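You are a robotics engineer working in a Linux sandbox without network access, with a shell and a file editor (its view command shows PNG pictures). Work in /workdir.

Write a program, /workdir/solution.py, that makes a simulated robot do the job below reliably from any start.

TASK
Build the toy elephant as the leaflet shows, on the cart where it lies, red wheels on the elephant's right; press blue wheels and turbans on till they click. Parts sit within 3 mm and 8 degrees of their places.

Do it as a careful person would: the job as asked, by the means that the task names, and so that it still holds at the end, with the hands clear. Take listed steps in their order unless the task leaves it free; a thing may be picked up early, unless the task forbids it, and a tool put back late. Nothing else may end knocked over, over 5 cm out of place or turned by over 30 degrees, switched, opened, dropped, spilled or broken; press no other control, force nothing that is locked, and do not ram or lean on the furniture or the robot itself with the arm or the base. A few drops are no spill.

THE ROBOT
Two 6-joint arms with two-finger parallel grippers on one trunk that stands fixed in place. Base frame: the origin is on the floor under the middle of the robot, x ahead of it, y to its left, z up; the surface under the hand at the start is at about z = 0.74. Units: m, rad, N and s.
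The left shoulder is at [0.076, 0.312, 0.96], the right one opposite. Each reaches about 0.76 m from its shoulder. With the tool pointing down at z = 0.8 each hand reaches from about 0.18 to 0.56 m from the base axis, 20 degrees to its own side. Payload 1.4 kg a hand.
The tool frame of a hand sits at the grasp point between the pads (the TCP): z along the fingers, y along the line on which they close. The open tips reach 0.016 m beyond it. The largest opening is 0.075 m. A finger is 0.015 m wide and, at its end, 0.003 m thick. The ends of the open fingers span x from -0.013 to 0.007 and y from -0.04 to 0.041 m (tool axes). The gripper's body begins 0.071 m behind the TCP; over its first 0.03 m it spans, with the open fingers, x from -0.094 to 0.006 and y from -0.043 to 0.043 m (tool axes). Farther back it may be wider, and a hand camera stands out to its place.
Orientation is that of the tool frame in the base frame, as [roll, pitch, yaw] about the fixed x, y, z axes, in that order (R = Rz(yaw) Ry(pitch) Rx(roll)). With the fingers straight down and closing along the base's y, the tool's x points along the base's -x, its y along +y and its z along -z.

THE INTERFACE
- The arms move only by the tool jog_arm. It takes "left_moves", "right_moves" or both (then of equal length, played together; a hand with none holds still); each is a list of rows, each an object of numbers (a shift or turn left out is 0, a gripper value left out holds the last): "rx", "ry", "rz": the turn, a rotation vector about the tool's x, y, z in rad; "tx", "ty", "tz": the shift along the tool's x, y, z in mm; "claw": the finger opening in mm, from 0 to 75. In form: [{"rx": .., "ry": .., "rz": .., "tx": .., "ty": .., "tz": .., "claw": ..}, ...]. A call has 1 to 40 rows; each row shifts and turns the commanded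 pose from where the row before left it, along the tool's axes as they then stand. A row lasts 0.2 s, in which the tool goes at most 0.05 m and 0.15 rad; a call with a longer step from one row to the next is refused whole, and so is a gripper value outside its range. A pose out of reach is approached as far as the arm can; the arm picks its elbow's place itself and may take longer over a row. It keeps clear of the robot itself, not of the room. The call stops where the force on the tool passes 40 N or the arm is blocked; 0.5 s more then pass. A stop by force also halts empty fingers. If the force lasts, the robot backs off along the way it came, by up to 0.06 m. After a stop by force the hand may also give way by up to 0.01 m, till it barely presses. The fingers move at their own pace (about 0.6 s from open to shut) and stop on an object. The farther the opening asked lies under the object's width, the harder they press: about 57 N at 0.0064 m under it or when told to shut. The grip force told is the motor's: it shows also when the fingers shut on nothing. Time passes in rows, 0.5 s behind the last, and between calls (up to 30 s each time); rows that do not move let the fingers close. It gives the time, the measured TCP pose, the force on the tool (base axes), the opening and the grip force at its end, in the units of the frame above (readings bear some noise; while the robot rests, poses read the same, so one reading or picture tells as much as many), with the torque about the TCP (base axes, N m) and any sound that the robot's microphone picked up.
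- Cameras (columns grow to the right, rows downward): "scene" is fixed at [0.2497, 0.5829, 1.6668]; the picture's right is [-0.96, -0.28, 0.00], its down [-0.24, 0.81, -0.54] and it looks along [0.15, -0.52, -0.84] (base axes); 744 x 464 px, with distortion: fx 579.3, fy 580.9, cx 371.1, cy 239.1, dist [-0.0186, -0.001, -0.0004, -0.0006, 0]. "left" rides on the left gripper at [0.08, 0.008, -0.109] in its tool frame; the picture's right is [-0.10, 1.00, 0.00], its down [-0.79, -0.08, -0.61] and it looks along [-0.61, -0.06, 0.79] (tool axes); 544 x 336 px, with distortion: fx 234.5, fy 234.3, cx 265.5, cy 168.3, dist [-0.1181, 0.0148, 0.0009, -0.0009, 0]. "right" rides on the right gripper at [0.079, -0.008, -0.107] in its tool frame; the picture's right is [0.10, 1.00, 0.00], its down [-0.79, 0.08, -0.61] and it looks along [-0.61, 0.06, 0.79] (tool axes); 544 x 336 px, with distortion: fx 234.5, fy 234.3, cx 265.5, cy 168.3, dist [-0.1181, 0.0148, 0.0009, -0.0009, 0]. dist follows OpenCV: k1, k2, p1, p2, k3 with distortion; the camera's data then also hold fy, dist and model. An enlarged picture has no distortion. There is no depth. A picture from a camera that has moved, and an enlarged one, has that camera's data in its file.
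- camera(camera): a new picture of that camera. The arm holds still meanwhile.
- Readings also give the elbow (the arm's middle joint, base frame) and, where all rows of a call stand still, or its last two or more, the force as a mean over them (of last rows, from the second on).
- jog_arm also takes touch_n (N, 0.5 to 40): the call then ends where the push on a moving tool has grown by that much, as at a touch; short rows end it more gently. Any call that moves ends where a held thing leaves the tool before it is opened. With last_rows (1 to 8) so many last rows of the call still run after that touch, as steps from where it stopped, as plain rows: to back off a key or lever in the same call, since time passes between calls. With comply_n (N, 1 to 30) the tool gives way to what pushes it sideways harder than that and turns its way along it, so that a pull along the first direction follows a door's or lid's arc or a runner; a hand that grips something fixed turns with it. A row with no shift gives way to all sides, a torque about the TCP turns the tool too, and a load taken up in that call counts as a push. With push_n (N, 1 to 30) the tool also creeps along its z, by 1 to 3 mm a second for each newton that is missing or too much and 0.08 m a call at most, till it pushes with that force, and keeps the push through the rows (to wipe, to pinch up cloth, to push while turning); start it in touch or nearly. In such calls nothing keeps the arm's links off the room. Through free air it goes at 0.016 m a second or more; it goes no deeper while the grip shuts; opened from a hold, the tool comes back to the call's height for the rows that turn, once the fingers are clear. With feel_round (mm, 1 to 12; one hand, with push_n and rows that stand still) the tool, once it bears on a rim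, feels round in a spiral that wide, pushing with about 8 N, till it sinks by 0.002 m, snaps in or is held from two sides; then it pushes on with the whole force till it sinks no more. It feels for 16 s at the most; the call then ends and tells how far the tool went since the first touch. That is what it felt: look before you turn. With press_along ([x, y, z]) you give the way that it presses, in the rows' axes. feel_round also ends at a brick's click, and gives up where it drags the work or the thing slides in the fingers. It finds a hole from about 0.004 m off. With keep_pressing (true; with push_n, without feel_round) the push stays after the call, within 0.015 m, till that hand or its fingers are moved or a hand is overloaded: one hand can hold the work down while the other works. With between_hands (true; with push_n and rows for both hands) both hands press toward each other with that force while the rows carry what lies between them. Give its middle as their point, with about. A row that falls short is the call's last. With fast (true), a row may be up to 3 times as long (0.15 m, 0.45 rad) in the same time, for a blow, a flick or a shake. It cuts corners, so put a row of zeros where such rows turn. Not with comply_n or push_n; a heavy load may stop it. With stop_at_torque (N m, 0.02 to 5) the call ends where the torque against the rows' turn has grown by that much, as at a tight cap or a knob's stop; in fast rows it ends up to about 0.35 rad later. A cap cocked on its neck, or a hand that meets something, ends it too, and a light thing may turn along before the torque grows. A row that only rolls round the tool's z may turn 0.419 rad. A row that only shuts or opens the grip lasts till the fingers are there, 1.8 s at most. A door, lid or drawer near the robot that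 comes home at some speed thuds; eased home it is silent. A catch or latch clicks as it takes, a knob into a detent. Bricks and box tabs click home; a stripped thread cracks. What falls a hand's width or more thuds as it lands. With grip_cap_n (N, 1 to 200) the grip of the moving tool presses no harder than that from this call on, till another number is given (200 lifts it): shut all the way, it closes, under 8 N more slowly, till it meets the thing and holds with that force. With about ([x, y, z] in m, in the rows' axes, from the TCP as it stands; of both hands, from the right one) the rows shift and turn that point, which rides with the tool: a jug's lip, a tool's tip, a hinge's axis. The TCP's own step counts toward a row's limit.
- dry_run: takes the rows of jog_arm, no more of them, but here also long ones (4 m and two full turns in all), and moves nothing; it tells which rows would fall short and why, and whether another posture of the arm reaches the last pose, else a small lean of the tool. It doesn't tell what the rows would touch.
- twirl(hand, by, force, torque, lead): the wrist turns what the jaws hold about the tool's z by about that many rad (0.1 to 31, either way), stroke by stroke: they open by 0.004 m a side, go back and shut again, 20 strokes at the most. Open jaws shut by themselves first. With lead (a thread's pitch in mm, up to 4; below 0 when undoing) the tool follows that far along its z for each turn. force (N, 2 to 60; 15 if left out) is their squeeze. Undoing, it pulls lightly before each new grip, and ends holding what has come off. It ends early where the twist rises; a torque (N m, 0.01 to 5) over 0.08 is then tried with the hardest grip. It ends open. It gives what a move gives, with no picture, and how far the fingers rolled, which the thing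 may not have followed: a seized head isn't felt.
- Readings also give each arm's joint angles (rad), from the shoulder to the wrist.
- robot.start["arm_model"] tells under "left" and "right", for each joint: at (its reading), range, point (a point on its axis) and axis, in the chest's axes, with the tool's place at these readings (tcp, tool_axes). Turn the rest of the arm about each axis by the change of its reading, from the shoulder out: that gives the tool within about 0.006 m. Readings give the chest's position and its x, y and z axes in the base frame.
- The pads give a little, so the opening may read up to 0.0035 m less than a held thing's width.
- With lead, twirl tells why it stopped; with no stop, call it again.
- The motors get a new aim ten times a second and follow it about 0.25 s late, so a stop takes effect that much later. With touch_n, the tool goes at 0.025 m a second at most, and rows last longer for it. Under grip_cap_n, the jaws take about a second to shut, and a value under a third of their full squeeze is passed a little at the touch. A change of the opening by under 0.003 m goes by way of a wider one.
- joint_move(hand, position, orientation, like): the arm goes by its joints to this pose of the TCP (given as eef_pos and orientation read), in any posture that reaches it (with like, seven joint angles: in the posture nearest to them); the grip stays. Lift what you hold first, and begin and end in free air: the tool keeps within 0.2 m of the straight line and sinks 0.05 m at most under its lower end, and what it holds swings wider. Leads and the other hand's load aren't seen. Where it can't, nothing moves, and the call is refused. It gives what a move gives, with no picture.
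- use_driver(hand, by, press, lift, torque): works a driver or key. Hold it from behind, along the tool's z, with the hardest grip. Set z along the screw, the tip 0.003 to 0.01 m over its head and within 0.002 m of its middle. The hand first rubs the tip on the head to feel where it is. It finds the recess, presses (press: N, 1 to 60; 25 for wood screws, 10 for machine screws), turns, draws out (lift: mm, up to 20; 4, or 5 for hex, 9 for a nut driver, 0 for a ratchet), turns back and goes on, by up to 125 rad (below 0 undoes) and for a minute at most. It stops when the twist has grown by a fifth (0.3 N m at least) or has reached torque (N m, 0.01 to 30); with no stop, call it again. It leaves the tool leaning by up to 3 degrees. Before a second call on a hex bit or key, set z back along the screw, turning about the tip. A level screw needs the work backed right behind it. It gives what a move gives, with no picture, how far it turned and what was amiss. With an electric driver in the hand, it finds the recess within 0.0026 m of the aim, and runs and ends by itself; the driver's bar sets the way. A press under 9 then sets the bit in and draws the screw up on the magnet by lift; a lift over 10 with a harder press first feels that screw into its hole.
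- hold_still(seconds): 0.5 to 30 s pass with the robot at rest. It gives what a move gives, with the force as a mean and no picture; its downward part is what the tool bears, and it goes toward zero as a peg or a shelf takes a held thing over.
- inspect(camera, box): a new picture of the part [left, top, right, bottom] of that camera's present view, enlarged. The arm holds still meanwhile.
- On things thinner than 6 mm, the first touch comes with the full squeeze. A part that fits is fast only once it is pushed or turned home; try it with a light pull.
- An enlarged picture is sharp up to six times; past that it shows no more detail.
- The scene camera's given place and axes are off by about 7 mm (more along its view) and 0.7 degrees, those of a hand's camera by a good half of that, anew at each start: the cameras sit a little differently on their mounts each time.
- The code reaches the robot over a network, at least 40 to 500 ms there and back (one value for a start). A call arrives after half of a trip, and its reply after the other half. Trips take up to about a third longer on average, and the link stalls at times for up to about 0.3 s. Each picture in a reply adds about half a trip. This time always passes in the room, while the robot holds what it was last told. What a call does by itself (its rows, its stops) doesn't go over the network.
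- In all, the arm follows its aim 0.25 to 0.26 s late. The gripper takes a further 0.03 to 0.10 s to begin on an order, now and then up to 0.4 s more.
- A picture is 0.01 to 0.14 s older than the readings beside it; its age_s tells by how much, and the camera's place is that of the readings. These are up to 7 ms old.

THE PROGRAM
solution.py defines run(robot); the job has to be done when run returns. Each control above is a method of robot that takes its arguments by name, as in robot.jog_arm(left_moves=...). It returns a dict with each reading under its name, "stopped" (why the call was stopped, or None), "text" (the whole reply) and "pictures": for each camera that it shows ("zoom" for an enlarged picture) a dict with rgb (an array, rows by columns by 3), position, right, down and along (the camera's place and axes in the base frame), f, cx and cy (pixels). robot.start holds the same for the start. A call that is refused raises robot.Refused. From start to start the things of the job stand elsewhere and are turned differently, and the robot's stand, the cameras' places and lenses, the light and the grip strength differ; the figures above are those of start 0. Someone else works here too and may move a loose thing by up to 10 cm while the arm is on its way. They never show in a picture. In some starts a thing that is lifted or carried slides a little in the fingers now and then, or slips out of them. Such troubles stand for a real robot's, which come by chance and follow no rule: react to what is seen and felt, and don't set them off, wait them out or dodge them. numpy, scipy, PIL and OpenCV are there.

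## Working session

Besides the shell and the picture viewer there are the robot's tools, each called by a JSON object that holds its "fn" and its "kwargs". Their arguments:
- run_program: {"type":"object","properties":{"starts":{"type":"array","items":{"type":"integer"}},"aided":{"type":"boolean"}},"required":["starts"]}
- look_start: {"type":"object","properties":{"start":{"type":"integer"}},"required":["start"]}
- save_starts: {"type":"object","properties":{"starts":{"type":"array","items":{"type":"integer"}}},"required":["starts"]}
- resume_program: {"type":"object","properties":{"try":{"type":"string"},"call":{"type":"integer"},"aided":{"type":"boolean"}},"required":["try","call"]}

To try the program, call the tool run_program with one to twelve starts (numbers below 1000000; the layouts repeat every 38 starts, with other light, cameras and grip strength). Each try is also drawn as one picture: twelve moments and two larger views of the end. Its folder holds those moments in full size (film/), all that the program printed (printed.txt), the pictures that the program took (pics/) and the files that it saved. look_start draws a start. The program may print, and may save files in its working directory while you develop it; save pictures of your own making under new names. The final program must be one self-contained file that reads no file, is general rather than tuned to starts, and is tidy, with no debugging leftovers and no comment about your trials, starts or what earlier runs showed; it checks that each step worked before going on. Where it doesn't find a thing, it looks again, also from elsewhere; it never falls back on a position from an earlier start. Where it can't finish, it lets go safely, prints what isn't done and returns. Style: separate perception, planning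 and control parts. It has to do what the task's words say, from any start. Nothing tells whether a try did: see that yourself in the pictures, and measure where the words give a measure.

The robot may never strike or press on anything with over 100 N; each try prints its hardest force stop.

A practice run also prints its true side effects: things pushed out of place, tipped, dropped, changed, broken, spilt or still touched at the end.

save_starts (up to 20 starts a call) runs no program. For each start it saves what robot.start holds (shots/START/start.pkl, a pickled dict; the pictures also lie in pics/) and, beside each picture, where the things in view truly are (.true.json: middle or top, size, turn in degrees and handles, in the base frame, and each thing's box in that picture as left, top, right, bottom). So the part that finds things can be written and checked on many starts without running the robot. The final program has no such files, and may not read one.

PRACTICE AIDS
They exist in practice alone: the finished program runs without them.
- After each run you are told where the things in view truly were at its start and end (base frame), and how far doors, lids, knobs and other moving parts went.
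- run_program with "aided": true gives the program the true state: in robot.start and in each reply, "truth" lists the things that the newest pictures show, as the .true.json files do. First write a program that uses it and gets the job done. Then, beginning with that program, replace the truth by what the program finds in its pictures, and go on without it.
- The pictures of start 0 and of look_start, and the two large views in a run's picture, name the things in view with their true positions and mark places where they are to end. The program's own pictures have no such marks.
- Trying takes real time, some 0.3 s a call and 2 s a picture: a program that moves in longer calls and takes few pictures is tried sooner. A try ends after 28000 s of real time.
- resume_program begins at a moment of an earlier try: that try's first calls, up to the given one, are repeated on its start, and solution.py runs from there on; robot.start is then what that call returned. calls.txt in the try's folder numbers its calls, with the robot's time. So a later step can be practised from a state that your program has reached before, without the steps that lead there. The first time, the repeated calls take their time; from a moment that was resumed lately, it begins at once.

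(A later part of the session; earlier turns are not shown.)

```bash
cd /workdir && cat src/d_vision.py src/e_belief.py
```

```text
# ======================================================================
# Perception: pictures, and the edges of known shapes in them
# ======================================================================

def tone(rgb):
    """Colours as hue (three numbers) and brightness, scaled so that 1 is a usual misjudgement."""
    rgb = np.asarray(rgb, np.float32) + np.float32(6)
    size = np.sqrt(np.einsum("...i,...i", rgb, rgb))[..., None]
    return np.concatenate([rgb * (8 / size), 2 * np.log(size + 10)], -1)


def dot(a, b):
    return np.einsum("...i,...i", a, b)


def likeness(inner, outer, inner_due, outer_due):
    """From 0 to 1: how well the tones on two sides of a line fit those that are due there."""
    step, due, miss = outer - inner, outer_due - inner_due, inner - inner_due
    both, size = np.maximum(dot(step, due), 0), dot(due, due)
    aligned = both * both / (size * (dot(step, step) + 0.02))
    return aligned * np.minimum(1.6 * both / size, 1) / (1 + (dot(miss, miss) / 4) ** 2)


def lookup(image, pixels):
    """The image's values at an array (a, b, 2) of pixel positions."""
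    return cv2.remap(image, np.ascontiguousarray(pixels, np.float32), None, cv2.INTER_LINEAR,
                     borderMode=cv2.BORDER_REPLICATE)


class Picture:
    """One picture with its lens; `mount` is the frame of the camera that took it."""

    def __init__(self, data, mount):
        self.mount = mount
        self.rgb = np.asarray(data["rgb"], np.float32)
        self.size = np.array(self.rgb.shape[1::-1])
        self.focal = np.array([data["f"], data.get("fy", data["f"])])
        self.middle = np.array([data["cx"], data["cy"]]) - 0.5
        self.lens = data.get("dist")
        self.gain = None
        self.tones = {}

    def project(self, points):
        """Pixels of points given in the camera's axes."""
        depth = np.maximum(points[..., 2], 1e-3)
        x, y = points[..., 0] / depth, points[..., 1] / depth
        if self.lens is not None:
            k1, k2, p1, p2 = self.lens[:4]
            x, y = np.clip(x, -5, 5), np.clip(y, -5, 5)
            r = x * x + y * y
            k = 1 + r * (k1 + r * k2)
            x, y = x * k + 2 * p1 * x * y + p2 * (r + 2 * x * x), y * k + 2 * p2 * x * y + p1 * (r + 2 * y * y)
        return np.stack([x, y], -1) * self.focal + self.middle

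    def rays(self, pixels):
        """Unit directions, in the camera's axes, through these pixels."""
        rays = np.c_[(pixels - self.middle) / self.focal, np.ones(len(pixels))]
        for _ in range(0 if self.lens is None else 12):
            rays[:, :2] += (pixels - self.project(rays)) / self.focal
        return unit(rays)

    def contains(self, pixels, border=3):
        return ((pixels > border) & (pixels < self.size - 1 - border)).all(-1)

    def toned(self, blur):
        level = int(np.clip(round(2 * np.log2(max(blur, 0.1))), -1, 7))
        if level not in self.tones:
            self.tones[level] = tone(cv2.GaussianBlur(self.rgb, (0, 0), 2 ** (level / 2)))
        return self.tones[level]

    def sight(self, pixels):
        """Directions through these pixels in the base frame."""
        return self.rays(np.asarray(pixels, float)) @ self.mount.pose[:3, :3].T

    def tinted(self, paint):
        """For each pixel from 0 to 1: how clearly its hue departs from the table's toward this paint's."""
        table, due = tone(COLOURS[[PAINT["table"], paint]] * self.gain)[:, :3]
        hue, way = self.toned(0.7)[..., :3] - table, unit(due - table)
        along = hue @ way
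        strong = along > min(0.45 * norm(due - table), 0.5 + 0.2 * norm(due - table))
        return strong * np.clip((along / np.sqrt(dot(hue, hue) + 1e-6) - 0.92) / 0.08, 0, 1)


class Stage:
    """Shapes at given poses, as a camera at the pose `eye` would see them."""

    def __init__(self, picture, eye, placed):
        self.picture, self.eye, self.placed = picture, eye, placed
        self.solids = [(owner, solid, T @ solid.T) for owner, (shape, T) in enumerate(placed) for solid in shape]
        centres = np.array([apply(T, solid.centre) for shape, T in placed for solid in shape]) - eye[:3, 3]
        sine = np.array([solid.radius for _, solid, _ in self.solids]) / np.linalg.norm(centres, axis=1)
        self.toward, self.cone = unit(centres), np.where(sine < 1, np.sqrt(np.abs(1 - sine ** 2)), -1)

    def trace(self, rays):
        """For each ray: the index of the shape that it meets (-1: none), the colour there and the distance."""
        origin, count = self.eye[:3, 3], len(rays)
        depth, owners = np.full(count, np.inf), np.full(count, -1)
        paints, upward = np.full(count, PAINT["table"]), np.ones(count)
        near = self.toward @ rays.T > self.cone[:, None]
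        for k in np.flatnonzero(near.any(1)):
            owner, solid, T = self.solids[k]
            i = np.flatnonzero(near[k])
            local = rays[i] @ T[:3, :3]
            t, normal, paint = solid.hit((origin - T[:3, 3]) @ T[:3, :3], local)
            first = t < depth[i]
            i, normal = i[first], normal[first]
            depth[i], owners[i], paints[i] = t[first], owner, paint[first]
            upward[i] = -(normal @ T[2, :3]) * np.sign(dot(normal, local[first]))
        return owners, COLOURS[paints] * np.interp(upward, (-1, 0, 0.7, 1), (0.35, 0.6, 0.92, 1))[:, None], depth

    def cast(self, rays):
        return self.trace(rays)[:2]

    def depths(self, rays):
        return self.trace(rays)[2]

    def expose(self):
        """Estimates the picture's brightness and colour cast."""
        picture = self.picture
        grid = np.stack(np.meshgrid(*(np.linspace(0.04, 0.96, n) for n in (22, 14))), -1) * picture.size
        owners, due = self.cast(picture.rays(grid.reshape(-1, 2)) @ self.eye[:3, :3].T)
        seen = lookup(picture.rgb, grid).reshape(-1, 3)
        ratio = np.log((seen + 3) / (due + 3))
        plain = (due.min(1) > 55) & (seen.max(1) < 250) & (np.ptp(ratio, axis=1) < 0.4)
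        if plain.sum() < 12:
            picture.gain = np.ones(3)
            return
        level = ratio[plain].mean(1)
        alike = np.abs(level[:, None] - level) < 0.25
        picture.gain = np.exp(np.median(ratio[plain][alike[(alike.sum(1) * np.exp(-level ** 2)).argmax()]], 0))

    def outlines(self, wanted, most=160):
        """The visible edges of the shapes with these indices: {index: Outline}."""
        picture, origin, to_camera = self.picture, self.eye[:3, 3], inv(self.eye)
        if picture.gain is None:
            self.expose()
        points, ways, owners = [], [], []
        for k, (owner, solid, T) in enumerate(self.solids):
            if owner in wanted:
                centre = apply(to_camera @ self.placed[owner][1], solid.centre)
                pixel = max(norm(centre), 80) / picture.focal[0]
                if self.cone[k] > 0.8 and not picture.contains(picture.project(centre), -2.5 * solid.radius / pixel):
                    continue
                p, w = solid.edges((origin - T[:3, 3]) @ T[:3, :3], max(3 * pixel, min(solid.radius / 14, 9 * pixel)))
                points.append(apply(T, p))
                ways.append(w @ T[:3, :3].T)
                owners.append(np.full(len(p), owner))
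        if not points:
            return {}
        points, ways, owners = np.vstack(points), np.vstack(ways), np.concatenate(owners)
        across = np.cross(unit(points - origin), ways)
        keep = picture.contains(picture.project(apply(to_camera, points)), 4) & (dot(across, across) > 0.06)
        points, across, owners = points[keep], unit(across[keep]), owners[keep]

        def beside(offset):
            met, colour = self.cast(unit(np.vstack([points - offset * across, points + offset * across]) - origin))
            return met.reshape(2, -1), tone(np.minimum(colour * picture.gain, 255)).reshape(2, -1, 4)

        met, close = beside(0.02)
        contrast = np.linalg.norm(close[0] - close[1], axis=1)
        swap = met[0] != owners
        across[swap] *= -1
        close[:, swap] = close[::-1, swap]
        keep = (contrast > 0.45) & (met == owners).any(0)
        points, across, owners, close, contrast = points[keep], across[keep], owners[keep], close[:, keep], contrast[keep]
        _, far = beside(1.7 * np.linalg.norm(points - origin, axis=1)[:, None] / picture.focal[0])
        clean = np.linalg.norm(far - close, axis=2).max(0) < 0.5 * contrast
        found = {}
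        for owner in wanted:
            i = np.flatnonzero(clean & (owners == owner))
            if len(i) >= 6:
                i = i[np.linspace(0, len(i) - 1, min(len(i), most)).astype(int)]
                found[owner] = Outline(picture, self.eye, self.placed[owner][1], points[i], across[i], far[:, i])
        return found


class Outline:
    """Points on the edges of one shape, as predicted for one picture, and the picture's edges near them."""

    MODEL_ERROR = np.r_[[0.12] * 3, [0.0015] * 3] ** 2

    def __init__(self, picture, eye, T, points, across, due):
        self.picture, self.eye, self.T, self.points, self.due = picture, eye, T, points, due
        seen = apply(inv(eye), points)
        self.pixels = picture.project(seen)
        rates = np.stack([picture.project(seen + 0.01 * axis) - self.pixels for axis in eye[:3, :3]], -1) / 0.01
        along = unit(np.einsum("nij,nj->ni", rates, np.cross(across, points - eye[:3, 3])))
        normal = along[:, ::-1] * [1, -1]
        self.normal = normal * np.sign(np.einsum("ni,nij,nj->n", normal, rates, across))[:, None]
        slope = np.einsum("ni,nij->nj", self.normal, rates)
        self.jacobian = np.hstack([slope, np.cross(points - T[:3, 3], slope)])
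        self.scale = float(np.median(np.linalg.norm(slope, axis=1)))
        self.noise = np.hypot(0.35, 0.14 * self.scale)
        self.support = 0.0

    def doubt(self, covariance):
        """How many pixels the edges may be off, given the covariance of the shape's pose."""
        return float(np.sqrt(max(np.percentile(dot(self.jacobian @ covariance, self.jacobian), 90), 0)))

    def rate(self, steps, pivot, reach, most=90):
        """How well the picture fits after each of these nudges about `pivot`, to within `reach` pixels."""
        i = np.linspace(0, len(self.points) - 1, min(len(self.points), most)).astype(int)
        R = Rotation.from_rotvec(steps[:, 3:]).as_matrix().transpose(0, 2, 1) @ self.eye[:3, :3]
        seen = (self.points[i] - pivot) @ R + ((steps[:, :3] + pivot - self.eye[:3, 3]) @ self.eye[:3, :3])[:, None]
        pixels, side = self.picture.project(seen), self.normal[i] * reach
        tones = self.picture.toned(0.4 * reach)
        return likeness(lookup(tones, pixels - side), lookup(tones, pixels + side), *self.due[:, i]).mean(1)

    def search(self, reach):
        """Finds the likeliest edges within `reach` pixels across each predicted one."""
        offsets = np.arange(-int(reach) - 3, int(reach) + 4)
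        lines = self.pixels[:, None] + offsets[:, None] * self.normal[:, None]
        along = self.normal[:, None, ::-1] * [1, -1]
        profile = sum(lookup(self.picture.rgb, lines + k * along) for k in (-1, 0, 1)) / 3
        tones = tone(profile)
        score = likeness(tones[:, :-4], tones[:, 4:], *self.due[:, :, None])
        slope = profile[:, 2:] - profile[:, :-2]
        way = unit(profile[:, 4:] - profile[:, :-4])
        before, here, after = dot(slope[:, :-2], way), dot(slope[:, 1:-1], way), dot(slope[:, 2:], way)
        score = score * ((here > before) & (here >= after))
        score *= np.sqrt(np.clip(here / (np.max(here * (score > 0.5 * score.max(1)[:, None]), 1)[:, None] + 1e-6), 0, 1))
        place = offsets[2:-2] + np.clip(0.5 * (after - before) / np.maximum(2 * here - before - after, 1e-6), -0.5, 0.5)
        best = np.argsort(-score, axis=1)[:, :3]
        self.scores, self.offsets = np.take_along_axis(score, best, 1), np.take_along_axis(place, best, 1)

    def evidence(self, step, width):
        """Information matrix and gradient for the shape's pose, after it has been nudged by `step`."""
        miss = self.offsets - (self.jacobian @ step)[:, None]
        width = max(width, 1.8 * self.noise)
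        fit = self.scores ** 2 * np.exp(-0.5 * (miss / width) ** 2)
        weight = fit / (fit.sum(1)[:, None] + 0.06)
        self.weights = weight.sum(1)
        self.misses = (weight * miss).sum(1) / (self.weights + 1e-9)
        self.support = float(self.weights.mean())
        glare = np.tanh(self.due[0, :, 3] - self.due[1, :, 3])
        J = np.c_[self.jacobian, glare]
        weighted = J.T * self.weights / (1.1 * width) ** 2
        H, b = weighted @ J, weighted @ self.misses
        share = H[:6, 6] / (H[6, 6] + 1 / 0.3 ** 2)
        H, b = H[:6, :6] - np.outer(share, H[6, :6]), b[:6] - share * b[6]
        soften = np.linalg.inv(np.eye(6) + H * self.MODEL_ERROR)
        return soften @ H, soften @ b


def best_nudge(outlines, pivot, covariance, tries=400):
    """A coarse search for the common nudge about `pivot` that lays these outlines on their pictures."""
    random = np.random.default_rng(0)
    weights = np.sqrt([len(o.points) for o in outlines])
    middle, most = np.zeros(6), max(20, 200 // len(outlines))
    for _ in range(6):
        steps = np.vstack([middle, random.multivariate_normal(middle, 1.5 * covariance, tries, check_valid="ignore")])
        score = 0
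        for o, weight in zip(outlines, weights / weights.sum()):
            lever = carry(o.T[:3, 3] - pivot)
            reach = np.clip(0.5 * o.doubt(lever @ covariance @ lever.T), 1.5, max(2.5, 4 * o.scale))
            score = score + weight * o.rate(steps, pivot, reach, most)
        elite = steps[np.argsort(-score)[:tries // 20]]
        middle = elite[:4].mean(0)
        covariance = 0.7 * (elite - middle).T @ (elite - middle) / len(elite) + 0.1 * covariance
    return elite[0], float(score.max())


def carry(lever):
    """Turns a nudge about one point into the same nudge about a point `lever` away."""
    M = np.eye(6)
    M[:3, 3:] = [[0, lever[2], -lever[1]], [-lever[2], 0, lever[0]], [lever[1], -lever[0], 0]]
    return M


# ======================================================================
# Perception: one Gaussian belief over cameras, arms and parts
# ======================================================================

def variances(shift, angle):
    """A pose covariance from spreads in mm and degrees (one number each, or one for each axis)."""
    return np.diag(np.r_[np.ones(3) * shift, np.ones(3) * angle * DEG] ** 2)


def both_turned(R):
    M = np.zeros((6, 6))
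    M[:3, :3] = M[3:, 3:] = R
    return M


class Fixed:
    """Something whose pose in its parent is known."""

    def __init__(self, T, parent=None, shape=None):
        self.T, self.parent, self.shape = T, parent, shape

    def locate(self, x):
        """The pose in the base frame for the correction x, and its derivative."""
        return self.mounted(self.T, x)[:2]

    def mounted(self, T, x):
        if self.parent is None:
            return T, np.zeros((6, len(x))), np.eye(3)
        above, J = self.parent.locate(x)
        T = above @ T
        return T, carry(T[:3, 3] - above[:3, 3]) @ J, above[:3, :3]

    @property
    def pose(self):
        return self.T if self.parent is None else self.parent.pose @ self.T


class Frame(Fixed):
    """Something whose pose in its parent is being estimated."""

    def __init__(self, belief, T, covariance, parent=None, shape=None):
        super().__init__(T, parent, shape)
        self.belief, self.slots = belief, belief.enrol(self, covariance)

    def put(self, T, covariance, parent):
        self.T, self.parent = T, parent
        self.belief.reset(self.slots, covariance)

    def hand_to(self, parent, covariance):
        """Makes it ride on another frame from where it is now."""
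        self.put(inv(parent.pose) @ self.pose, covariance, parent)

    def loosen(self, covariance):
        self.belief.P[self.slots, self.slots] += covariance

    def locate(self, x):
        T, J, axes = self.mounted(nudged(self.T, x[self.slots]), x)
        J[:, self.slots] = both_turned(axes)
        return T, J

    def accept(self, x):
        self.T = nudged(self.T, x[self.slots])


class Linkage:
    """The end of an arm: where its joints are read to be, corrected by the errors being estimated.

    These are, six numbers each: the joints' offsets, the pose of the arm's base, the joints' give under load,
    and their play, which changes with every move.
    """

    LIKELY = np.r_[np.zeros(9), np.array([0, -0.85, 0, 0, 0.04, 0.03, 0.3, 0.4, 0]) * DEG, np.zeros(6)]
    SPREAD = np.r_[np.array([0.6, 0.6, 0.7, 2.3, 1.6, 2.5]) * DEG, 9, 3, 3,
                   np.array([0.25, 0.35, 0.1, 0, 0.02, 0.08, 0.15, 0.2, 0, 0.06, 0.035, 0.045, 0.08, 0.08, 0.08]) * DEG]
    BACKLASH = np.array([0.11, 0.02, 0, 0.02, 0.03, 0.04]) * DEG
    DROOP = np.array([0, 0, 0, 0.08, 0.1, 0]) * DEG

    def __init__(self, belief, kinematics):
        self.belief, self.kinematics = belief, kinematics
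        self.errors, self.slots = self.LIKELY.copy(), belief.enrol(self, np.diag(self.SPREAD ** 2))
        self.q, self.load, self.slack, self.memo = np.zeros(6), np.zeros(6), np.zeros(6), None

    def read(self, q, sense):
        """Takes new joint readings; `sense` tells which way each joint last turned."""
        kept = np.exp(-np.abs(q - self.q).max() / DEG)
        play = np.arange(self.slots.stop - 6, self.slots.stop)
        self.errors[18:] *= kept
        self.belief.P[play] *= kept
        self.belief.P[:, play] *= kept
        self.belief.P[play, play] += (1 - kept ** 2) * self.SPREAD[18:] ** 2
        self.q, self.load, self.slack, self.memo = q, self.kinematics.gravity(q), -self.BACKLASH * sense, None

    def base(self, errors):
        return shifted(turn(errors[9:12], self.kinematics.base), errors[6:9])

    def bend(self, errors, load):
        return errors[:6] + errors[12:18] * load + errors[18:] + self.DROOP * np.tanh(load / 0.05)

    def evaluate(self, errors):
        if self.memo is None or not np.array_equal(self.memo[0], errors):
            q, base = self.q + self.slack + self.bend(errors, self.load), self.base(errors)
            T, J = base @ self.kinematics.forward(q), both_turned(base[:3, :3]) @ self.kinematics.jacobian(q)
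            self.memo = errors.copy(), T, np.hstack([J, carry(T[:3, 3] - self.kinematics.base), J * self.load, J])
        return self.memo[1:]

    def locate(self, x):
        J = np.zeros((6, len(x)))
        T, J[:, self.slots] = self.evaluate(self.errors + x[self.slots])
        return T, J

    def accept(self, x):
        self.errors = self.errors + x[self.slots]

    @property
    def pose(self):
        return self.evaluate(self.errors)[0]


class Belief:
    """An iterated Kalman filter whose measurements are the edges of known shapes in pictures."""

    def __init__(self):
        self.P, self.members = np.zeros((0, 0)), []

    def enrol(self, member, covariance):
        slots = slice(len(self.P), len(self.P) + len(covariance))
        self.members.append(member)
        self.P = np.pad(self.P, (0, len(covariance)))
        self.reset(slots, covariance)
        return slots

    def reset(self, slots, covariance):
        self.P[slots], self.P[:, slots] = 0, 0
        self.P[slots, slots] = covariance

    def between(self, frame, other, x=None):
        """Both poses, and how `frame` moves as seen from `other` (in base axes) with the correction."""
        x = np.zeros(len(self.P)) if x is None else x
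        (T, J), (eye, eye_J) = frame.locate(x), other.locate(x)
        return T, eye, J - carry(T[:3, 3] - eye[:3, 3]) @ eye_J

    def doubt(self, frame, other):
        J = self.between(frame, other)[2]
        return J @ self.P @ J.T

    def solve(self, x, factors):
        """The best correction and its covariance, given (derivative, information, gradient) triples at x."""
        H = sum(J.T @ info @ J for J, info, _ in factors)
        b = sum(J.T @ pull for J, _, pull in factors) + H @ x
        used = np.flatnonzero(H.any(0))
        gain = self.P[:, used] @ np.linalg.inv(np.eye(len(used)) + H[np.ix_(used, used)] @ self.P[np.ix_(used, used)])
        P = self.P - gain @ H[used] @ self.P
        return gain @ b[used], (P + P.T) / 2

    def predict(self, pictures, present, wanted, x):
        """(frame, outline, derivative) for each of the wanted frames that each picture should show."""
        placed = [(frame.shape, frame.locate(x)[0]) for frame in present]
        indices = [present.index(frame) for frame in wanted]
        views = []
        for picture in pictures:
            for i, outline in Stage(picture, picture.mount.locate(x)[0], placed).outlines(indices).items():
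                views.append((present[i], outline, self.between(present[i], picture.mount, x)[2]))
        return views

    def roughly(self, picture, present, group, x, P):
        """A factor from a coarse search for a group of frames that move as one, or None if not called for."""
        views = self.predict([picture], present, group, x)
        if not views:
            return None
        _, main, J = max(views, key=lambda view: len(view[1].points))
        if main.doubt(J @ P @ J.T) < max(2.5, 1.2 * main.scale):
            return None
        pivot = main.T[:3, 3]
        step, score = best_nudge([o for _, o, _ in views], pivot, J @ P @ J.T)
        slopes = np.vstack([o.jacobian @ carry(o.T[:3, 3] - pivot) / (1.5 + 0.5 * o.scale) for _, o, _ in views])
        info = 6 * slopes.T @ slopes / len(slopes)
        return (J, info, info @ (step + J @ x)) if score > 0.12 else None

    def fit(self, pictures, present, wanted, searches=()):
        """Fits the pictures without changing the belief; `searches` lists (picture, frames) for coarse searches."""
        x, P, hints, views = np.zeros(len(self.P)), self.P, [], []
        for picture, group in searches:
            hint = self.roughly(picture, present, group, x, P)
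            if hint is not None:
                hints.append(hint)
                x, P = self.solve(0 * x, hints)
        for _ in range(4):
            views = self.predict(pictures, present, wanted, x)
            if not views:
                return Fit(0 * x, self.P.copy(), views)
            start, widths = x, [min(o.doubt(J @ P @ J.T), 10) + o.noise for _, o, J in views]
            for (_, o, _), width in zip(views, widths):
                o.search(3 * width + 2)
            for shrink in (1.5, 1, 0.7, 0.45, 0.3, 0.2, 0.1):
                x, P = self.solve(x, [(J, *o.evidence(J @ (x - start), shrink * width))
                                      for (_, o, J), width in zip(views, widths)])
            moved = np.outer(x - start, x - start)
            if max(o.doubt(J @ moved @ J.T) / (1 + 0.5 * o.scale) for _, o, J in views) < 1.5:
                break
            P = P + 0.1 * moved
        sound = [(J, *o.evidence(J @ (x - start), 0)) for _, o, J in views if o.support > 0.28]
        return Fit(*self.solve(x, sound), views) if sound else Fit(0 * x, self.P.copy(), views)

    def adopt(self, fit):
        self.P = fit.P
        for member in self.members:
            member.accept(fit.x)


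class Fit:
    def __init__(self, x, P, views):
        self.x, self.P, self.views = x, P, views

    def outlines(self, *frames):
        return [o for frame, o, _ in self.views if frame in frames]

    def count(self, *frames):
        return sum(len(o.points) for o in self.outlines(*frames))

    def support(self, *frames):
        """The share of these frames' predicted edges that the pictures bear out."""
        return sum(o.weights.sum() for o in self.outlines(*frames)) / max(self.count(*frames), 1)

    def best_support(self, frame):
        """The same for the one picture that bears the frame out best."""
        return max((o.weights.sum() / (len(o.points) + 5) for o in self.outlines(frame)), default=0)
```

```bash
cd /workdir && cat src/f_world.py
```

```text
# ======================================================================
# Perception: the hands, the cameras and the parts, and how to find them
# ======================================================================

SEEN = 0.4
ON_TABLE = variances((1, 1, 0.05), (0.1, 0.1, 3))
SLIGHTLY = variances(0.15, 0.2)


def camera_pose(data):
    u, _, v = np.linalg.svd(np.column_stack([data["right"], data["down"], data["along"]]))
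    return pose(1000 * np.array(data["position"]), u @ v)


def tool_reading(reply, hand):
    return pose(1000 * np.array(reply[hand + "_eef_pos"]),
                Rotation.from_euler("xyz", reply[hand + "_orientation"]).as_matrix())


class Camera(Frame):
    def __init__(self, robot, name, belief, T, covariance, parent=None):
        super().__init__(belief, T, covariance, parent)
        self.robot, self.name = robot, name
        self.first = Picture(robot.start["pictures"][name], self)

    def shoot(self):
        return Picture(self.robot.camera(camera=self.name)["pictures"][self.name], self)

    def box(self, point, radius):
        """The part of the view that holds this ball, or None if it lies outside."""
        seen, size = apply(inv(self.pose), point), self.first.size
        middle = self.first.project(seen)
        if seen[2] < 30 or not self.first.contains(middle):
            return None
        half = np.clip(radius * self.first.focal[0] / seen[2] / size[1], 1 / 12, 1 / 2) * size
        middle = np.clip(middle, half, size - half)
        return [int(round(v)) for v in (*(middle - half), *(middle + half))]

    def zoom(self, point, radius):
        box = self.box(point, radius)
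        return box and Picture(self.robot.inspect(camera=self.name, box=box)["pictures"]["zoom"], self)


class Hand(Frame):
    """The true tool frame of an arm, with all that rides on it."""

    def __init__(self, robot, name, belief):
        self.name, self.kinematics = name, Kinematics(name)
        self.linkage = Linkage(belief, self.kinematics)
        super().__init__(belief, pose((0.4, 0, -1)), variances(0.4, 0.1), self.linkage, hand_shape(SIDE[name]))
        mount = inv(tool_reading(robot.start, name)) @ camera_pose(robot.start["pictures"][name])
        self.camera = Camera(robot, name, belief, mount, variances(3.2, 0.25), self)
        self.fingers = [Fixed(pose(), self, shape) for shape in FINGERS.values()]
        self.links = [Fixed(pose(), None, shape) for shape in LINKS]
        self.opening, self.held = 75.0, None

    def read(self, q, sense, opening):
        self.linkage.read(q, sense)
        self.opening = opening
        for finger, side in zip(self.fingers, FINGERS):
            finger.T = pose(side * opening / 2 * Y)
        for link, T in zip(self.links, self.link_poses(q)):
            link.T = T

    def joints(self, T):
        """About what the joints read when the tool is truly at this pose, or at each of these."""
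        errors = self.linkage.errors
        return self.kinematics.inverse(inv(self.linkage.base(errors)) @ T @ inv(self.T)) - errors[:6]

    def exact_joints(self, T):
        q, errors = self.joints(T), self.linkage.errors
        return q + errors[:6] - self.linkage.bend(errors, self.kinematics.gravity(q))

    def tool_at(self, q):
        errors = self.linkage.errors
        return self.linkage.base(errors) @ self.kinematics.forward(q + errors[:6]) @ self.T

    def margin(self, T):
        return self.kinematics.margin(self.joints(T))

    def link_poses(self, q):
        errors = self.linkage.errors
        points = apply(self.linkage.base(errors), self.kinematics.chain(q + errors[:6])[1])
        return [pose(a, pointing(b - a)) for a, b in zip(points[1:4], points[2:5])]

    def body(self, T, opening):
        """(shape, pose) of the fingers, the hand and the arm's links with the tool at T."""
        fingers = [(shape, T @ pose(side * opening / 2 * Y)) for side, shape in FINGERS.items()]
        return [*fingers, (self.shape, T), *zip(LINKS, self.link_poses(self.joints(T)))]


class Holder(Fixed):
    def __init__(self, bench, shape):
        super().__init__(pose(), bench, shape)
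        self.points = surface_points(shape, 4)


class Part(Frame):
    def __init__(self, belief, kind, parent, T=None, covariance=ON_TABLE):
        super().__init__(belief, pose() if T is None else T, covariance, parent, kind.shape)
        self.kind, self.points, self.known, self.site = kind, kind.points, T is not None, None

    @property
    def centre(self):
        return apply(self.pose, self.kind.centre)


class World:
    """All that is believed about the room. The frame `bench` carries the holders and whatever lies on the table."""

    def __init__(self, robot):
        belief = self.belief = Belief()
        self.hands = {name: Hand(robot, name, belief) for name in HANDS}
        self.scene = Camera(robot, "scene", belief, camera_pose(robot.start["pictures"]["scene"]), variances(7, 0.6))
        self.bench = Frame(belief, pose(), variances(0, 0))
        self.holders = [Holder(self.bench, shape) for shape in holder_shapes()]
        self.leaflet = Fixed(pose(), self.bench, [LEAFLET])
        self.cart = Part(belief, CART, self.bench, pose(), variances((0.5, 0.5, 0.05), (0.05, 0.05, 0.4)))
        self.parts = [Part(belief, kind, self.bench, T, variances((0.5, 0.5, 0.2), 0.7)) for kind, T in RACKED]
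        self.parts += [Part(belief, kind, self.bench) for kind in LOOSE_KINDS]

    def things(self):
        return [*self.holders, self.cart, *(part for part in self.parts if part.known)]

    def present(self):
        arms = [frame for hand in self.hands.values() for frame in (hand, *hand.fingers, *hand.links)]
        return [*self.things(), self.leaflet, *arms]

    def other(self, hand):
        return next(other for other in self.hands.values() if other is not hand)

    def part_at(self, site):
        """The part that fills a site; the cart is the base of all."""
        return self.cart if site is None else next((part for part in self.parts if part.site is site), None)

    def lies_loose(self, thing):
        return thing in self.parts and thing.parent is self.bench and thing.kind in LOOSE_KINDS

    def free_racks(self, kind):
        return [T for racked, T in RACKED if racked is kind and all(
            norm(gap(part.pose, self.bench.pose @ T)[:3]) > 30 for part in self.parts if part.known)]

    def goal(self, site):
        """Where the part of a site belongs, as the toy stands now."""
        base = self.part_at(site.base)
        return (self.goal(site.base) if base is None else base.pose) @ site.T

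    def stage(self, picture):
        stage = Stage(picture, picture.mount.pose, [(frame.shape, frame.pose) for frame in self.present()])
        if picture.gain is None:
            stage.expose()
        return stage

    def in_sight(self, camera, part):
        """The share of a part that a camera should see."""
        if camera.box(part.centre, 1) is None:
            return 0.0
        points, present = part.kind.points, self.present()
        rays = unit(apply(part.pose, points[::len(points) // 40]) - camera.pose[:3, 3])
        stage = Stage(None, camera.pose, [(frame.shape, frame.pose) for frame in present])
        return float(np.mean(stage.cast(rays)[0] == present.index(part)))

    def fit(self, pictures, sought=()):
        """Fits all known things; the sought ones may be well off, and are searched for in the first picture."""
        things = self.things()
        steady = [thing for thing in things if thing not in sought and not isinstance(thing.parent, Hand)]
        searches = [(picture, steady) for picture in pictures] + [(pictures[0], [part]) for part in sought]
        return self.belief.fit(pictures, self.present(), things, searches)

    def observe(self, pictures):
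        fit = self.fit(pictures)
        if any(o.support > SEEN and len(o.points) > 25 for _, o, _ in fit.views):
            self.belief.adopt(fit)
        return fit

    def follow(self, part, pictures, strays):
        """Refits a part, allowing it the least of these covariances that explains the pictures; is it there?"""
        if not pictures:
            return False
        prior, best = self.belief.P.copy(), None
        for stray in strays:
            part.loosen(stray)
            fit = self.fit(pictures, [part])
            self.belief.P = prior.copy()
            if best is None or fit.support(part) > best.support(part) + 0.03:
                best = fit
            if best.support(part) > 0.62 and stray is not strays[0]:
                break
        if best.best_support(part) < SEEN:
            return False
        self.belief.adopt(best)
        return True

    def find_bench(self, picture):
        """Searches a picture for the cart and the racks around it."""
        spots, rated = np.array(list(product(np.arange(-50, 50, 8), repeat=2))), []
        for middle in product(np.arange(300, 601, 100), np.arange(-200, 301, 100)):
            self.bench.put(pose((*middle, TABLE)), variances(0, 0), None)
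            picture.gain = None
            outlines = self.stage(picture).outlines(range(len(self.things()))).values()
            steps = np.c_[spots, np.zeros((len(spots), 4))]
            scores = sum((o.rate(steps, o.T[:3, 3], 2 + 3 * o.scale, 30) for o in outlines), np.zeros(len(steps)))
            rated.append((scores.max(), *(middle + spots[scores.argmax()])))
        for _, x, y in sorted(rated, reverse=True)[:3]:
            self.bench.put(pose((x, y, TABLE)), variances((12, 12, 1), (0.1, 0.1, 2)), None)
            picture.gain = None
            fit = self.fit([picture])
            if fit.support(*self.things()) > SEEN and fit.count(*self.things()) > 150:
                self.belief.adopt(fit)
                return True
        return False

    def find_fingers(self, hand):
        """Finds how a hand's camera sits from the fingers in its view."""
        picture = hand.camera.zoom(hand.pose[:3, 3], 25 + hand.opening / 3)
        fit = self.belief.fit([picture], self.present(), hand.fingers, [(picture, hand.fingers)])
        if fit.support(*hand.fingers) > SEEN:
            self.belief.adopt(fit)
        return fit.support(*hand.fingers) > SEEN

    def patches(self, picture, kind):
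        """Patches of a kind's paint that no known thing explains: (place on the bench, rays), likeliest first."""
        stage, eye = self.stage(picture), picture.mount.pose[:3, 3]
        tint = np.max([picture.tinted(paint) for paint in kind.paints], 0)
        rows, columns = np.nonzero(tint)
        rays = picture.sight(np.c_[columns, rows])
        height = apply(self.bench.pose @ kind.rests[0][0], kind.centre)[2]
        distances = (height - eye[2]) / np.minimum(rays[:, 2], -0.01)
        spots = apply(inv(self.bench.pose), eye + rays * distances[:, None])[:, :2]
        free = ((WORK_AREA[0] < spots) & (spots < WORK_AREA[1])).all(1)
        free[free] = stage.cast(rays[free])[0] < 0
        mask = np.zeros(tint.shape, np.uint8)
        mask[rows[free], columns[free]] = 1
        mask &= cv2.blur(mask.astype(np.float32), (3, 3)) > 0.5
        labels = (cv2.connectedComponents(cv2.dilate(mask, np.ones((5, 5))))[1] * mask)[rows, columns]
        found = []
        for label in np.flatnonzero(np.bincount(labels, minlength=1)[1:] >= 8) + 1:
            i = np.flatnonzero(labels == label)
            size = norm(distances[i]) / picture.focal[0] / kind.radius
            if 0.2 < size < 3.5:
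                thin, long = np.linalg.eigvalsh(np.cov(rows[i], columns[i])) + 0.1
                merit = 3 * tint[rows[i], columns[i]].mean() - abs(np.log(size)) - 0.3 * np.log(long / thin)
                found.append((merit, spots[i].mean(0), rays[i[::len(i) // 60 + 1]]))
        return [(spot, rays) for _, spot, rays in sorted(found, key=lambda item: -item[0])]

    def guesses(self, part, picture, spot, rests):
        """Poses on the bench near a spot in which the part would best fit a picture, with their scores."""
        self.stage(picture)
        kind, bench, rated = part.kind, self.bench.pose, []
        near = [(thing.shape, thing.pose) for thing in self.present()]
        reach = 3 + 0.2 * kind.radius
        for rest, period in rests:
            for yaw in np.arange(0, period - 0.01, 22.5 * DEG):
                T = bench @ pose((*spot, 0), rz(yaw)) @ rest
                outline = Stage(picture, picture.mount.pose, [(part.shape, T), *near]).outlines([0], 80).get(0)
                if outline is not None and len(outline.points) > 25:
                    pivot = apply(T, kind.centre)
                    spin = 10 if period > 1 else 0
                    step, score = best_nudge([outline], pivot, variances((reach, reach, 0), (0, 0, spin)), 120)
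                    rated.append((score, inv(bench) @ shifted(turn(step[3:], pivot) @ T, step[:3])))
        return sorted(rated, key=lambda item: -item[0])

    def find(self, part, picture, rests, most=4):
        """Looks for a part in a wide picture, and makes sure of it in an enlarged one."""
        camera, kind = picture.mount, part.kind
        part.known = False
        for spot, rays in self.patches(picture, kind)[:most]:
            close = camera.zoom(apply(self.bench.pose @ pose((*spot, 0)) @ rests[0][0], kind.centre), kind.radius + 20)
            tried = []
            for score, T in self.guesses(part, close, spot, rests)[:3] if close else ():
                if score > 0.2:
                    part.put(T, 4 * ON_TABLE, self.bench)
                    part.known = True
                    if np.mean(self.stage(picture).cast(rays)[0] >= 0) > 0.55:
                        tried.append((self.fit([close]), T))
                    part.known = False
            fit, T = max(tried, key=lambda item: item[0].best_support(part), default=(None, None))
            if fit is not None and fit.best_support(part) > SEEN:
                part.put(T, 4 * ON_TABLE, self.bench)
                part.known = True
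                self.belief.adopt(fit)
                return True
        return False
```

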